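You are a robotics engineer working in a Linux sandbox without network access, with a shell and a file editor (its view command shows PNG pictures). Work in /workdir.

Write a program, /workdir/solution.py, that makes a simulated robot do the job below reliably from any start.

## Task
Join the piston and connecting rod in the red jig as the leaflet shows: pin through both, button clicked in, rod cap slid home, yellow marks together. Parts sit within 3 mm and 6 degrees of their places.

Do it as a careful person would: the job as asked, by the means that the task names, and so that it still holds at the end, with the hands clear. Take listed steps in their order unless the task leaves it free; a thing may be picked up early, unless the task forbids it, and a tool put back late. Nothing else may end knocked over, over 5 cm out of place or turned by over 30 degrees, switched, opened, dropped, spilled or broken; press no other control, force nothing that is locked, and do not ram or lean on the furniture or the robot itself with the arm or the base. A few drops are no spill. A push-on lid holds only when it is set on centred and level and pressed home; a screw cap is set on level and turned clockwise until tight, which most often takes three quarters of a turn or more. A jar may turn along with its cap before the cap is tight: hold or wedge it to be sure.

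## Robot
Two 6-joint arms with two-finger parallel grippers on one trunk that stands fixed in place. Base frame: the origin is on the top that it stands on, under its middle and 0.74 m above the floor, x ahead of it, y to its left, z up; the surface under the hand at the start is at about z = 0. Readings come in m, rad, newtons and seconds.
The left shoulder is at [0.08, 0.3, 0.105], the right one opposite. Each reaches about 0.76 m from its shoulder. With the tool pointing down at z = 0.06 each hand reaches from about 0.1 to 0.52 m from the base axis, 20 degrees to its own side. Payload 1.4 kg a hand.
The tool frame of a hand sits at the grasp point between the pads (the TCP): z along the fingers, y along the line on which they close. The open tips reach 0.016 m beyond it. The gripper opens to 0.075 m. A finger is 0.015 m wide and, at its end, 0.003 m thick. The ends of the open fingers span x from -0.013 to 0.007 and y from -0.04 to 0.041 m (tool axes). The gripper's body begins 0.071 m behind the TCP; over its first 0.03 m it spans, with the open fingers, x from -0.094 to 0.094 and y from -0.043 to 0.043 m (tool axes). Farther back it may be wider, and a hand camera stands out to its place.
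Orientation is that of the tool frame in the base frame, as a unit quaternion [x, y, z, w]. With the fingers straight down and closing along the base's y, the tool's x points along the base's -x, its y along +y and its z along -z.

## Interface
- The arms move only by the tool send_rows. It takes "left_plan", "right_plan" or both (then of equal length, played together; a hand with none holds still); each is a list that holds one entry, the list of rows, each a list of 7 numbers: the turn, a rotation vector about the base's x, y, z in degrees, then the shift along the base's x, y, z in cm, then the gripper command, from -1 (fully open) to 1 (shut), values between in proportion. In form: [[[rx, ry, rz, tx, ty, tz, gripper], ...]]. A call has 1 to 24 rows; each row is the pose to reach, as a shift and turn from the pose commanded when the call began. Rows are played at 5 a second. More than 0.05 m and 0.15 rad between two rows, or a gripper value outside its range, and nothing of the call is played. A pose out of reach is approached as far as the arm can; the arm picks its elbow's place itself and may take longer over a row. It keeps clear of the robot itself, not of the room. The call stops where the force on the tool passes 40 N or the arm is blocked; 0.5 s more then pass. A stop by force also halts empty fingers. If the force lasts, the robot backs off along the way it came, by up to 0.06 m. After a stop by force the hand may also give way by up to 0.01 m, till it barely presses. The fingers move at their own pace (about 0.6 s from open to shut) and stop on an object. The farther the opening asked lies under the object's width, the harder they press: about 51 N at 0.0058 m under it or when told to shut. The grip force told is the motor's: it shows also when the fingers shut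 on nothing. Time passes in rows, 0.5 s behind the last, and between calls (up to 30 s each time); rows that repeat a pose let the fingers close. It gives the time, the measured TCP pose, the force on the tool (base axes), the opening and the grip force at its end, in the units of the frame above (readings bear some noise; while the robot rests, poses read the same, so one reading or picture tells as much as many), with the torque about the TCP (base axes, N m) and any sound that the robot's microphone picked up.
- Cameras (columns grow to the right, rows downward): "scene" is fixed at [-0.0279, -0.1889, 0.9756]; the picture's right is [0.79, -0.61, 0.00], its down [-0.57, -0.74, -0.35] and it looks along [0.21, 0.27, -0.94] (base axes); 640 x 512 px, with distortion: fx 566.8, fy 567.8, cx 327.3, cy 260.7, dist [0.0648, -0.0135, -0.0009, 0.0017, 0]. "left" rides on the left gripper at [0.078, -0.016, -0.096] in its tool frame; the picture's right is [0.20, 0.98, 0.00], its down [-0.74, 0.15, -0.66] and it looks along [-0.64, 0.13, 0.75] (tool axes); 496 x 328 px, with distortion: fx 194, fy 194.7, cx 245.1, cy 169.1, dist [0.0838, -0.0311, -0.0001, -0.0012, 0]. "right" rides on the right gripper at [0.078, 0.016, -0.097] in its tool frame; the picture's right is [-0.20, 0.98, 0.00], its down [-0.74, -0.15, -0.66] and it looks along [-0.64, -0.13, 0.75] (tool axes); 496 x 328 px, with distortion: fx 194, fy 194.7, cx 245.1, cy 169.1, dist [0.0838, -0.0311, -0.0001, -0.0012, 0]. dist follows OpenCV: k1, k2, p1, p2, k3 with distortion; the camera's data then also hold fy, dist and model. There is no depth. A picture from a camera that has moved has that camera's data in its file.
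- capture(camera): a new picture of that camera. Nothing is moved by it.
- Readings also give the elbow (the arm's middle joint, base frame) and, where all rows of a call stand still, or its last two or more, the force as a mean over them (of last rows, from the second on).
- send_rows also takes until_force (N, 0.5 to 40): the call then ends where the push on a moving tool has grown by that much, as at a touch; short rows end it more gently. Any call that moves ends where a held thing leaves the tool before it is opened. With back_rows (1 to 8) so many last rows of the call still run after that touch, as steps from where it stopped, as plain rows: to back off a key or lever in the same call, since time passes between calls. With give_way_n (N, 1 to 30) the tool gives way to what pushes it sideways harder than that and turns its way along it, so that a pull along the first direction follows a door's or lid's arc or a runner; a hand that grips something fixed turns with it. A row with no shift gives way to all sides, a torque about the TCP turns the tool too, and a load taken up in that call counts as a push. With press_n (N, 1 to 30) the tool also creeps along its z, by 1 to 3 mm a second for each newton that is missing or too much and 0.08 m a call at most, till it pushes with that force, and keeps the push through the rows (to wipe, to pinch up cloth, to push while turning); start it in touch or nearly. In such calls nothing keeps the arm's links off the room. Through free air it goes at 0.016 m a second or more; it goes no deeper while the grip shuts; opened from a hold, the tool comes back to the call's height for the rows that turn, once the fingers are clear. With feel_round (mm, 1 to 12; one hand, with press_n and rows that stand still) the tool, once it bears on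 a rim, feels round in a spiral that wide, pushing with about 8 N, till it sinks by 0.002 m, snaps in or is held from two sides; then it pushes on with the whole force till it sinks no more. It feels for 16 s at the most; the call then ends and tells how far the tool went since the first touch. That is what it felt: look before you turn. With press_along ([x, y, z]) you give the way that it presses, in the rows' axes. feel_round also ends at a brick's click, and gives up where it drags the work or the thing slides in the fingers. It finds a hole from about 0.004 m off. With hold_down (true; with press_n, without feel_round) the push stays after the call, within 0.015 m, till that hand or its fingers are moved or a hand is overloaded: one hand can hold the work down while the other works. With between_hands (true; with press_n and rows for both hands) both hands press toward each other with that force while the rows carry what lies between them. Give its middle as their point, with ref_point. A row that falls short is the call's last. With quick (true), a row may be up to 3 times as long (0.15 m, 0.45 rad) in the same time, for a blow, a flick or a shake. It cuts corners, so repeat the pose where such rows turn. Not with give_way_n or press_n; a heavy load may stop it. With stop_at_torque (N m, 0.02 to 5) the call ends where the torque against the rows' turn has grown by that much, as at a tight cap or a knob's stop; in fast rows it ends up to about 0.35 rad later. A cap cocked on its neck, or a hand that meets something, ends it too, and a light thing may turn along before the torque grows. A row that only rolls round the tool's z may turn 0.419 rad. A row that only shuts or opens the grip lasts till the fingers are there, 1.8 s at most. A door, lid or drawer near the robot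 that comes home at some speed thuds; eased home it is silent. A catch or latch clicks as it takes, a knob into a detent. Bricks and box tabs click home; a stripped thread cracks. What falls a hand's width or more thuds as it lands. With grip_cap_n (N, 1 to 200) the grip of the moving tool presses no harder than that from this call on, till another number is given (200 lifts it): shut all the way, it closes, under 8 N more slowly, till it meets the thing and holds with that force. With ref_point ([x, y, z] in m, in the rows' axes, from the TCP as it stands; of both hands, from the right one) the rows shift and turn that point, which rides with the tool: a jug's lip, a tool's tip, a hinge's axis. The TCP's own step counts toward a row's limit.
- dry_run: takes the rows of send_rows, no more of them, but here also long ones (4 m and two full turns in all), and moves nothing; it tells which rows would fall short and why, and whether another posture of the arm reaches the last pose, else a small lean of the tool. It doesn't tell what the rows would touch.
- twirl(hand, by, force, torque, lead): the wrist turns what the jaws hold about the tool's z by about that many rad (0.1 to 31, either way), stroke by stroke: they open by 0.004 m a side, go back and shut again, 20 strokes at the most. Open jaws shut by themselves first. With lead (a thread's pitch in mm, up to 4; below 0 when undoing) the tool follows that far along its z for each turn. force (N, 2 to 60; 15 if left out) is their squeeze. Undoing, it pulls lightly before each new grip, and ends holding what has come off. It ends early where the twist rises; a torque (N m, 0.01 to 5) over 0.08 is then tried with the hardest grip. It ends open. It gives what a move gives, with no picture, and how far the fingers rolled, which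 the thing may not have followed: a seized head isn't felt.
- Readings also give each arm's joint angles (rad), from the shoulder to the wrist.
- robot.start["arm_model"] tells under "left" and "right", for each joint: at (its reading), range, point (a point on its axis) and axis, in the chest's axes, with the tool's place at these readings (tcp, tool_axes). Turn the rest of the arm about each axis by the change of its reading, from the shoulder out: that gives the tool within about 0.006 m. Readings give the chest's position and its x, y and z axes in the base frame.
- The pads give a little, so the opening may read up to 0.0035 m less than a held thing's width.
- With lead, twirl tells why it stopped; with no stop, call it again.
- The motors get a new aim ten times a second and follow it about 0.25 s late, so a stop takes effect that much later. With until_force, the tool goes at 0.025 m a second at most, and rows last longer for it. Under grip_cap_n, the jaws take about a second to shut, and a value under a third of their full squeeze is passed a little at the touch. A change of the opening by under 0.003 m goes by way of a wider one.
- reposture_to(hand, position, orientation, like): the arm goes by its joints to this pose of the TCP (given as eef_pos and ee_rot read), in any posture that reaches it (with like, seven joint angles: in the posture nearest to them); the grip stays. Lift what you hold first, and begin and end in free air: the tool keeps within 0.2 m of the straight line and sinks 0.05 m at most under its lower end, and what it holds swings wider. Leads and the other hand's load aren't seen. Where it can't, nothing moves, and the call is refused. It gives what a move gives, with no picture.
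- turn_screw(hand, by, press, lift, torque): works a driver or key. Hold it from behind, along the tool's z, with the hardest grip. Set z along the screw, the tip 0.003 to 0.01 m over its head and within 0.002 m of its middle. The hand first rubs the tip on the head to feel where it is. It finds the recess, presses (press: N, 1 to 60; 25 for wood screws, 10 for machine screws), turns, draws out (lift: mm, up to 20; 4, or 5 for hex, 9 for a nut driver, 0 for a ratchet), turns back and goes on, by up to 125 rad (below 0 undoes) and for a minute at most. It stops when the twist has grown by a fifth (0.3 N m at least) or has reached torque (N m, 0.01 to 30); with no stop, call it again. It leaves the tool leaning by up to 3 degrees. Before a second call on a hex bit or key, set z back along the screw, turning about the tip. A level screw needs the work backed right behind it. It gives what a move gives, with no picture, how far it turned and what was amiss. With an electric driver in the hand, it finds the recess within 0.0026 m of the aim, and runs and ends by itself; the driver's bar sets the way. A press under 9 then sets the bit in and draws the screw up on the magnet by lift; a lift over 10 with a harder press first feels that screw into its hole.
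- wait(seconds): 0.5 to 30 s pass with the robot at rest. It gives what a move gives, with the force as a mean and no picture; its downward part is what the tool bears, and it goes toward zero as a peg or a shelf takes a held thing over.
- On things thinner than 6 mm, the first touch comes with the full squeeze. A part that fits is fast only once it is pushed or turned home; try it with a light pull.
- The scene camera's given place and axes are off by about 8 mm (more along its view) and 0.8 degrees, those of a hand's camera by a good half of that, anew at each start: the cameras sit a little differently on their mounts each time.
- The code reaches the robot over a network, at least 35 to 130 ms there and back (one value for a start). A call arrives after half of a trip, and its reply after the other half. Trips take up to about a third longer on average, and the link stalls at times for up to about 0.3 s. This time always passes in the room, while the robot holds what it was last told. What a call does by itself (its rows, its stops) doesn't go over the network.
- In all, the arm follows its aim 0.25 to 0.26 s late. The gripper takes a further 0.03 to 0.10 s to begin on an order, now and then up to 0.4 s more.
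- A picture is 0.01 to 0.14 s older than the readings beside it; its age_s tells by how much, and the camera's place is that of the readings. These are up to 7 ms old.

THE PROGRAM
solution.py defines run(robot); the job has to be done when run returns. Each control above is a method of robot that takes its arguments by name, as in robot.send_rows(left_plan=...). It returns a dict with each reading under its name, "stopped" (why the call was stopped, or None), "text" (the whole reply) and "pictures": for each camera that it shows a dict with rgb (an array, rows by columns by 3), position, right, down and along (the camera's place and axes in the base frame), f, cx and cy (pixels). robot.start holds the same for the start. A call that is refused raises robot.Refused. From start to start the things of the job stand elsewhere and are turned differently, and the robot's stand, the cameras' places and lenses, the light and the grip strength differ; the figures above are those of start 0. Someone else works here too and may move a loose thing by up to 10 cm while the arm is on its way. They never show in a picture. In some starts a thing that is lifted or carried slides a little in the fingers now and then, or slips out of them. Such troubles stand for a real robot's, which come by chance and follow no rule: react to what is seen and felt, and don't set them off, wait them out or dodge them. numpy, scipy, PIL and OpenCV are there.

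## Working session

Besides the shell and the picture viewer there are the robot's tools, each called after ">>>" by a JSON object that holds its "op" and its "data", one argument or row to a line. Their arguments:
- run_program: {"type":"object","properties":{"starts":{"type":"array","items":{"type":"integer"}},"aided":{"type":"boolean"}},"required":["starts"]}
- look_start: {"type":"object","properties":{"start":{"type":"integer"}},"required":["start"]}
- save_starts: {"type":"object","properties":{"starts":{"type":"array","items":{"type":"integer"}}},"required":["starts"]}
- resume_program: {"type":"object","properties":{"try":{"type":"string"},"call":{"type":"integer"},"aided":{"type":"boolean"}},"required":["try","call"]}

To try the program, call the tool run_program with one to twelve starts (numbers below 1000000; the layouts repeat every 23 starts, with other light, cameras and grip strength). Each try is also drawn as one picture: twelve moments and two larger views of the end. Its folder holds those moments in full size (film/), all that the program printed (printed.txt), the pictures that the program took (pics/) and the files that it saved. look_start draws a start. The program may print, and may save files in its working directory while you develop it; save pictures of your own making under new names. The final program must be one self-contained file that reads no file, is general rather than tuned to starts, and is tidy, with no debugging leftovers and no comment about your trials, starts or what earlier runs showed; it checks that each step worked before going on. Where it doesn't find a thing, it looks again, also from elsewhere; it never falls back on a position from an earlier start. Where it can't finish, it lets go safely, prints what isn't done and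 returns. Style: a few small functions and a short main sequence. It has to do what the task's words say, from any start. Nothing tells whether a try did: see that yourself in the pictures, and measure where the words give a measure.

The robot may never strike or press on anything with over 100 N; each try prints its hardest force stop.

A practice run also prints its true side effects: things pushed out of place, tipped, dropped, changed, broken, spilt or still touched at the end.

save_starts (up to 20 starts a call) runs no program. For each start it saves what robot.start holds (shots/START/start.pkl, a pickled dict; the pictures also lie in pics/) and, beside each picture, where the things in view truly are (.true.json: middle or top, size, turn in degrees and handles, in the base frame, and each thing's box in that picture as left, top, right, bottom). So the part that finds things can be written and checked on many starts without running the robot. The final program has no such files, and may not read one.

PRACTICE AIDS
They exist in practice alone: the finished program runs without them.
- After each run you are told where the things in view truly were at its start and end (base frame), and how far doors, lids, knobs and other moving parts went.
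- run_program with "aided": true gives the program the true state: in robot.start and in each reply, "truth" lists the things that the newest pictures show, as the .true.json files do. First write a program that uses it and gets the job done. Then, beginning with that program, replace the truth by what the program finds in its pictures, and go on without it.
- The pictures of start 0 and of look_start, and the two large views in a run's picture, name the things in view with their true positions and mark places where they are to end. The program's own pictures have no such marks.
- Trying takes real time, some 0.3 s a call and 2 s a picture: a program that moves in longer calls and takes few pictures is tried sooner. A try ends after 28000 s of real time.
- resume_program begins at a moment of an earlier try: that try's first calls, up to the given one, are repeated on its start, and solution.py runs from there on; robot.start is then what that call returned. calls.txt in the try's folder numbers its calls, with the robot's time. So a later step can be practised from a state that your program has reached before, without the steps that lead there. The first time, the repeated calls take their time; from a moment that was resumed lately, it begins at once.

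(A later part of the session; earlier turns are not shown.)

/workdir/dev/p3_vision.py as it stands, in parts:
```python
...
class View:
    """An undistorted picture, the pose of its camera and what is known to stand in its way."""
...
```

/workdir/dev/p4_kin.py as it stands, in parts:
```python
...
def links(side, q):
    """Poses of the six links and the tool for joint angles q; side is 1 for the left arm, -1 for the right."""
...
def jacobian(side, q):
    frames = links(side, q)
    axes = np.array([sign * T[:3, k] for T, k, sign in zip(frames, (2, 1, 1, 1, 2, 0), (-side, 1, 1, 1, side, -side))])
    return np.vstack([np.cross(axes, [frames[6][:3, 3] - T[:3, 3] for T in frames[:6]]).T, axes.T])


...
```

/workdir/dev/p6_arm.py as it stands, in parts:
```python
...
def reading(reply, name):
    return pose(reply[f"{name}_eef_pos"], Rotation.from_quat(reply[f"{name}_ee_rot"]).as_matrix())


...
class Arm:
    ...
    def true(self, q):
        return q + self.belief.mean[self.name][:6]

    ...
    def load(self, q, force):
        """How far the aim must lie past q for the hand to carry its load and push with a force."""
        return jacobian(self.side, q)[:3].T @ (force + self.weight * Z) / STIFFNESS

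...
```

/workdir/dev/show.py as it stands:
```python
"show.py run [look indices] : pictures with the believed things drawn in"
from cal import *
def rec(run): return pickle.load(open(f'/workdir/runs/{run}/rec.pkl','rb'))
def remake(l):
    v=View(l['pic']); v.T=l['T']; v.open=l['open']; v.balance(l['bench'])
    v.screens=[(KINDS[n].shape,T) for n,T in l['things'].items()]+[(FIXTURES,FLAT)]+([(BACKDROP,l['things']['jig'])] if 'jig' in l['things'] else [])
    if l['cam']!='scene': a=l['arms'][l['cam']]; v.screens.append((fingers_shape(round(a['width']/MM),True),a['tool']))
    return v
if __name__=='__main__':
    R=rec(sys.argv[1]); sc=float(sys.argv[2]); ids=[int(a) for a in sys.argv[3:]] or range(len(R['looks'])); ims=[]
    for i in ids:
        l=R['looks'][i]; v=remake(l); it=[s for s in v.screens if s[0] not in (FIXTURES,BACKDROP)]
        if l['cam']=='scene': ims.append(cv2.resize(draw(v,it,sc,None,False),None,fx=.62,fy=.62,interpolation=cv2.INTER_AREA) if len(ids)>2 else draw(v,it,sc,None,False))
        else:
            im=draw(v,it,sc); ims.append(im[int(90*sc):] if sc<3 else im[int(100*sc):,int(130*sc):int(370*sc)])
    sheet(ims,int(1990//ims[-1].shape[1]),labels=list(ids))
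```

```bash
cd /workdir/dev; export OMP_NUM_THREADS=1; cat > t20.py <<'E'
from t10 import *
R=rec('016_start5')
print({k:np.array(v).tolist() for k,v in R['looks'][-2]['pic'].items() if k!='rgb'}); print(R['calls'][R['looks'][-2]['call']][2].keys())
for n in ('left','right'):
  E=[]
  for l in R['looks']:
    if l['cam']==n:
        r=R['calls'][l['call']-1][2]
        if n+'_eef_pos' in r: E.append(inv(reading(r,n))@View(l['pic']).T)
  print(np.array([gap(E[0],e) for e in E]).std(0)*1000,len(E))
# slow sweeps: leads
for run in ('016_start5','016_start13','016_start7','016_start21'):
  R=rec(run);M=R['moves']; idx=[i for i,m in enumerate(M) if m.get('fine')]; arm=M[idx[0]]['arm']; side=1 if arm=='left' else -1
  C=[c for c in R['calls'] if c[0]=='send_rows'][-3-35:-3]; MM_=M[idx[0]-1:]
  print(run,len(C),len(MM_)); L=[]
  def fuse(r):
    q=np.array(r[arm+'_joint angles'])[JOINTS]; J=jacobian(side,q)*np.array([6,6,6,1,1,1])[:,None]; e=gap(links(side,q)[6],reading(r,arm))*np.array([6,6,6,1,1,1])
    return q+np.linalg.solve(J.T@J+np.eye(6),J.T@e)
  Q=np.array([fuse(c[2]) for c in C]); A=np.array([m['aim'] for m in MM_]); dq=np.diff(Q,axis=0); lead=(A-Q)[1:]; fine=np.array([m.get('fine',0) for m in MM_[1:]])>0
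  for j in range(6):
    o=f'  J{j+1} '
    for s in (1,-1):
        for f in (False,True):
            k=(dq[:,j]*s>.001)&(fine==f); o+=f'{"fine" if f else "glide"} {lead[k,j].mean()*1000:5.1f}±{lead[k,j].std()*1000:.1f} ({k.sum()}) '
    k=np.abs(dq[:,j])<.0007; o+=f' stuck range {lead[k,j].min()*1000:.0f} {lead[k,j].max()*1000:.0f}' if k.any() else ''
    print(o)
E
python t20.py 2>/dev/null
```

```text
{'position': [0.2593, -0.2518, 0.2359], 'right': [-0.5561, 0.8305, -0.0344], 'down': [0.5968, 0.4277, 0.6789], 'along': [0.5785, 0.3569, -0.7335], 'f': 194.0, 'cx': 245.1, 'cy': 169.1, 'fy': 194.7, 'dist': [0.0838, -0.0311, -0.0001, -0.0012, 0.0], 'model': 'radial', 'age_s': 0.045}
dict_keys(['stopped', 'text', 'taken', 'truth', 'wall'])
[0.207 0.207 0.08  1.076 0.566 0.678] 6
[0.487 0.752 0.206 1.204 0.844 0.597] 10
016_start5 35 35
  J1 glide   9.0±2.8 (3) fine   3.9±5.7 (13) glide  -8.0±2.5 (3) fine  -3.2±4.6 (8)  stuck range -18 -6
  J2 glide  15.0±2.6 (3) fine  12.3±3.4 (10) glide -17.0±4.2 (3) fine -13.5±4.3 (15)  stuck range -20 -13
  J3 glide  16.8±3.2 (3) fine  11.5±12.3 (11) glide -27.8±4.4 (3) fine -19.6±8.7 (11)  stuck range -22 18
  J4 glide  18.7±0.4 (2) fine  13.4±18.2 (10) glide -20.7±2.0 (4) fine -19.3±13.1 (12)  stuck range -22 20
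  J5 glide  14.1±1.4 (3) fine  15.5±2.5 (15) glide -15.3±1.4 (3) fine -16.5±3.2 (12)  stuck range -17 -17
  J6 glide  12.2±1.5 (4) fine  11.2±7.2 (15) glide  -9.2±2.1 (2) fine  -8.5±8.8 (7)  stuck range -12 16
016_start13 35 35
  J1 glide   6.1±2.3 (3) fine   4.2±2.7 (12) glide  -7.2±2.0 (3) fine  -5.2±2.3 (13)  stuck range 7 7
  J2 glide  15.6±4.0 (3) fine  -1.1±16.9 (3) glide -27.2±4.3 (3) fine -23.4±5.2 (10)  stuck range -28 16
  J3 glide  22.0±1.3 (2) fine  16.9±4.2 (8) glide -19.4±5.6 (4) fine -20.2±2.5 (9)  stuck range -21 21
  J4 glide  17.2±2.1 (4) fine  20.4±2.4 (9) glide -24.6±0.0 (1) fine -18.8±10.7 (17)  stuck range -18 23
  J5 glide  18.4±2.3 (3) fine  17.0±1.9 (13) glide -14.4±1.5 (3) fine -15.1±2.3 (11)  stuck range -9 -9
  J6 glide  13.2±2.9 (3) fine  13.5±2.7 (9) glide -14.7±0.8 (3) fine -13.6±2.2 (13)  stuck range -12 15
016_start7 35 35
  J1 glide   7.0±1.4 (3) fine   4.2±5.8 (11) glide  -8.1±5.6 (3) fine  -3.6±7.3 (10)  stuck range -4 8
  J2 glide   8.5±1.2 (3) fine   7.4±4.7 (13) glide -16.3±1.8 (3) fine -14.2±3.8 (14)  stuck range -14 -14
  J3 glide  20.3±1.3 (3) fine  12.8±13.5 (13) glide -18.3±3.5 (3) fine  -1.6±16.1 (12)  stuck range 19 21
  J4 glide  16.5±1.3 (2) fine  16.6±4.2 (13) glide -20.8±1.8 (4) fine -22.4±3.6 (14)  stuck range -24 -24
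  J5 glide   5.1±16.0 (4) fine  17.2±3.7 (15) glide -13.9±2.0 (2) fine -15.7±2.9 (13) 
  J6 glide  13.0±4.1 (4) fine  15.3±1.7 (12) glide -13.8±1.0 (2) fine -11.8±12.0 (9)  stuck range -25 18
016_start21 35 35
  J1 glide   7.5±5.0 (4) fine   8.1±4.6 (6) glide   nan±nan (0) fine  -2.5±4.8 (5)  stuck range -5 8
  J2 glide  20.6±1.3 (3) fine  15.7±2.4 (3) glide -23.5±2.6 (3) fine -17.9±4.6 (9)  stuck range -23 13
  J3 glide  17.5±2.8 (3) fine  15.7±5.2 (11) glide -24.2±1.8 (3) fine -18.1±4.4 (7)  stuck range -22 18
  J4 glide  17.3±2.5 (4) fine  21.3±3.1 (14) glide -21.3±1.2 (2) fine -18.7±12.2 (13)  stuck range 18 18
  J5 glide  15.0±0.5 (3) fine  16.3±2.1 (14) glide -13.4±1.8 (3) fine -16.4±1.3 (12)  stuck range -17 16
  J6 glide  17.6±1.6 (4) fine  16.0±2.5 (9) glide  -9.7±2.5 (2) fine -10.9±3.0 (12)  stuck range -17 18
```

```bash
cd /workdir/dev; python - <<'E'
import json
for s in (0,9):
    t=json.load(open(f'/workdir/shots/{s}/pics/000_scene.true.json'))
    print({k:v for k,v in t.items() if k!='things'})
    for x in t['things']: print(x)
E
cat t13.py; ls /workdir/start0/pics /workdir/v | head -40; cat /workdir/runs/016_start5/notes.txt | tail -22
```

```text
{'time_s': 0.0}
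{'name': 'piston', 'centre': [0.299, 0.383, 0.038], 'size': [0.05, 0.077, 0.077], 'yaw': -102.0, 'tilt': 1, 'foot_top_z': [-0.001, 0.077], 'box': [257, 93, 304, 139]}
{'name': 'connecting rod', 'centre': [0.324, 0.192, 0.01], 'size': [0.187, 0.076, 0.02], 'yaw': -76.0, 'tilt': 0, 'foot_top_z': [0.0, 0.02], 'box': [312, 154, 403, 226]}
{'name': 'gudgeon pin', 'centre': [0.293, -0.118, 0.024], 'size': [0.019, 0.019, 0.048], 'yaw': 116.0, 'tilt': 0, 'foot_top_z': [0.0, 0.048], 'box': [445, 308, 462, 326]}
{'name': 'rod cap', 'centre': [0.263, -0.201, 0.01], 'size': [0.029, 0.076, 0.02], 'yaw': -110.0, 'tilt': 0, 'foot_top_z': [0.0, 0.02], 'box': [447, 352, 496, 379]}
{'name': 'pin button', 'centre': [0.273, -0.024, 0.008], 'size': [0.023, 0.023, 0.015], 'yaw': 71.0, 'tilt': 3, 'foot_top_z': [0.0, 0.016], 'box': [400, 279, 414, 293]}
{'name': 'rod nut carton', 'centre': [0.563, -0.349, 0.027], 'size': [0.066, 0.067, 0.053], 'yaw': -88.0, 'tilt': 0, 'foot_top_z': [0.0, 0.053]}
{'name': 'leaflet', 'centre': [0.531, 0.108, 0.133], 'size': [0.42, 0.193, 0.265], 'yaw': -88.0, 'tilt': 0, 'foot_top_z': [0.0, 0.265], 'box': [353, -7, 641, 264]}
{'name': 'rod nut carton', 'centre': [0.574, -0.437, 0.027], 'size': [0.066, 0.067, 0.053], 'yaw': -87.0, 'tilt': 0, 'foot_top_z': [0.0, 0.053]}
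{'name': 'rod nut carton', 'centre': [0.558, -0.525, 0.027], 'size': [0.066, 0.067, 0.053], 'yaw': -86.0, 'tilt': 0, 'foot_top_z': [0.0, 0.053]}
{'name': 'scraper ring carton', 'centre': [0.573, 0.539, 0.04], 'size': [0.071, 0.064, 0.08], 'yaw': -96.0, 'tilt': 0, 'foot_top_z': [0.0, 0.08], 'box': [328, 8, 359, 29]}
{'name': 'scraper ring carton', 'centre': [0.573, 0.632, 0.04], 'size': [0.071, 0.064, 0.08], 'yaw': -86.0, 'tilt': 0, 'foot_top_z': [0.0, 0.08]}
{'time_s': 0.0}
{'name': 'piston', 'centre': [0.12, 0.161, 0.038], 'size': [0.05, 0.077, 0.077], 'yaw': -63.0, 'tilt': 1, 'foot_top_z': [-0.001, 0.077], 'box': [147, 344, 189, 394]}
{'name': 'connecting rod', 'centre': [0.246, 0.047, 0.01], 'size': [0.187, 0.076, 0.02], 'yaw': 134.0, 'tilt': 0, 'foot_top_z': [0.0, 0.02], 'box': [196, 284, 286, 357]}
{'name': 'gudgeon pin', 'centre': [0.409, -0.291, 0.009], 'size': [0.019, 0.019, 0.048], 'yaw': -127.0, 'tilt': 90, 'foot_top_z': [-0.002, 0.021], 'box': [411, 251, 429, 272]}
{'name': 'rod cap', 'centre': [0.602, -0.25, 0.01], 'size': [0.029, 0.076, 0.02], 'yaw': 165.0, 'tilt': 0, 'foot_top_z': [0.0, 0.02], 'box': [392, 166, 411, 187]}
{'name': 'pin button', 'centre': [0.376, -0.092, 0.008], 'size': [0.023, 0.023, 0.015], 'yaw': 80.0, 'tilt': 180, 'foot_top_z': [0.0, 0.015], 'box': [318, 258, 330, 270]}
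{'name': 'scraper ring carton', 'centre': [0.236, 0.433, 0.04], 'size': [0.071, 0.064, 0.08], 'yaw': -51.0, 'tilt': 0, 'foot_top_z': [0.0, 0.08], 'box': [8, 260, 78, 318]}
{'name': 'leaflet', 'centre': [0.485, 0.104, 0.133], 'size': [0.42, 0.193, 0.265], 'yaw': -37.0, 'tilt': 0, 'foot_top_z': [0.0, 0.265], 'box': [93, 44, 341, 302]}
{'name': 'scraper ring carton', 'centre': [0.17, 0.498, 0.04], 'size': [0.071, 0.064, 0.08], 'yaw': -41.0, 'tilt': 0, 'foot_top_z': [0.0, 0.08], 'box': [0, 291, 34, 347]}
from t10 import *
for s in list(range(25))+[32,41,43,44]:
    st=pickle.load(open(f'/workdir/shots/{s}/start.pkl','rb')); v=View(st['pictures']['scene'])
    for n,sd in (('left',1),('right',-1)): v.cover(arm_balls(sd,np.array(st[n+'_joint angles'])[JOINTS],hand_balls(sd,.075)))
    v.screens=[(FIXTURES,FLAT)]; v.balance(np.median(v.bench_colours(),axis=0)); t0=time.time()
    F=search(v,'jig',np.array([.28,0,0]),.36,3)
    o=f'{s} '
    for f in F[:1]:
        g=max((Fit(v,KINDS['jig'].shape,T,spread(10,(.7,.7,2)),T) for T in [f.T@pose((x,0,0)) for x in np.linspace(-.05,.05,15)]),key=lambda f:f.merit)
        o+=f'{f.score:.2f}/{f.shown:.1f} -> {g.score:.2f} {g.T[:2,3].round(2)} {np.arctan2(g.T[1,0],g.T[0,0])/DEG:.0f} {time.time()-t0:.1f}s'
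    print(o)
/workdir/start0/pics:
000_left.json
000_left.png
000_right.json
000_right.png
000_scene.json
000_scene.png

/workdir/v:
016_start1.png
016_start4.png
016_start7.png
016_start9.png
a.png
b.png
m0.png
m1.png
m2.png
m3.png
look 2 left c7 fing=0.74/0.6/0 jig=0.56/0.6/2 crad=0.39/1.0/2 leaf=0.88/0.3/1
look 3 left c9 fing=0.73/0.6/0 jig=0.59/0.7/5 leaf=0.89/0.2/0
look 4 right c14 fing=0.88/0.5/2 jig=0.72/0.8/4 crad=0.39/1.0/2
look 5 right c16 fing=0.84/0.5/0 jig=0.68/0.9/3 crad=0.38/1.0/0
look 6 right c18 fing=0.79/0.6/0 jig=0.66/0.7/12 crad=0.19/1.0/0
look 7 scene c21 jig=0.74/1.0/0 crad=0.44/1.0/1 sock=0.57/1.0/0 leaf=0.90/0.5/2
look 8 right c24 fing=0.86/0.6/0 jig=0.65/0.7/1 sock=0.58/0.4/0 leaf=0.95/0.3/1
look 9 right c26 jig=0.69/0.8/0 rod=0.54/0.9/1
look 10 left c29 fing=0.85/0.6/0 jig=0.44/0.4/6 crad=0.36/0.9/2
look 11 left c31 crad=0.35/0.7/0 pist=0.51/1.0/3
look 12 left c34 jig=0.63/0.3/2 sock=0.61/0.5/1 rod=0.59/0.4/1
look 13 right c39 jig=0.78/0.2/1 sock=0.59/0.9/2 rod=0.55/0.5/0 cap=0.52/1.0/4
look 14 right c41 jig=0.85/0.2/0 sock=0.52/1.0/4 cap=0.68/0.9/4
look 15 right c43 sock=0.49/1.0/1 rod=0.59/0.6/1 cap=0.56/0.4/1 butt=0.72/1.0/1
look 16 right c45 jig=0.62/0.4/4 leaf=0.91/0.3/1 rod=0.61/1.0/0 cap=0.69/1.0/3
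look 17 right c47 jig=0.76/0.5/0 sock=0.60/0.9/3 rod=0.67/0.3/0 cap=0.71/1.0/2 pin=0.68/1.0/1
look 18 scene c49 jig=0.74/1.0/0 crad=0.44/1.0/1 sock=0.56/1.0/0 leaf=0.90/0.5/2 rod=0.71/1.0/0 pist=0.51/1.0/2 cap=0.68/1.0/2 pin=0.73/1.0/0
reposture [ -8. -15. -14. -24. -21. -17.] None
lead [13. 16. 13. 22. 17. 22.]
lead [ -9. -17. -21. -21. -16. -11.]
lead [ 8. 11. 18. 22. 20. 15.]
wall 583 cpu 62 robot {'send_rows': (70, 329), 'capture': (19, 44), 'start': (1, 0), 'reposture_to': (1, 1)} 1 1
```

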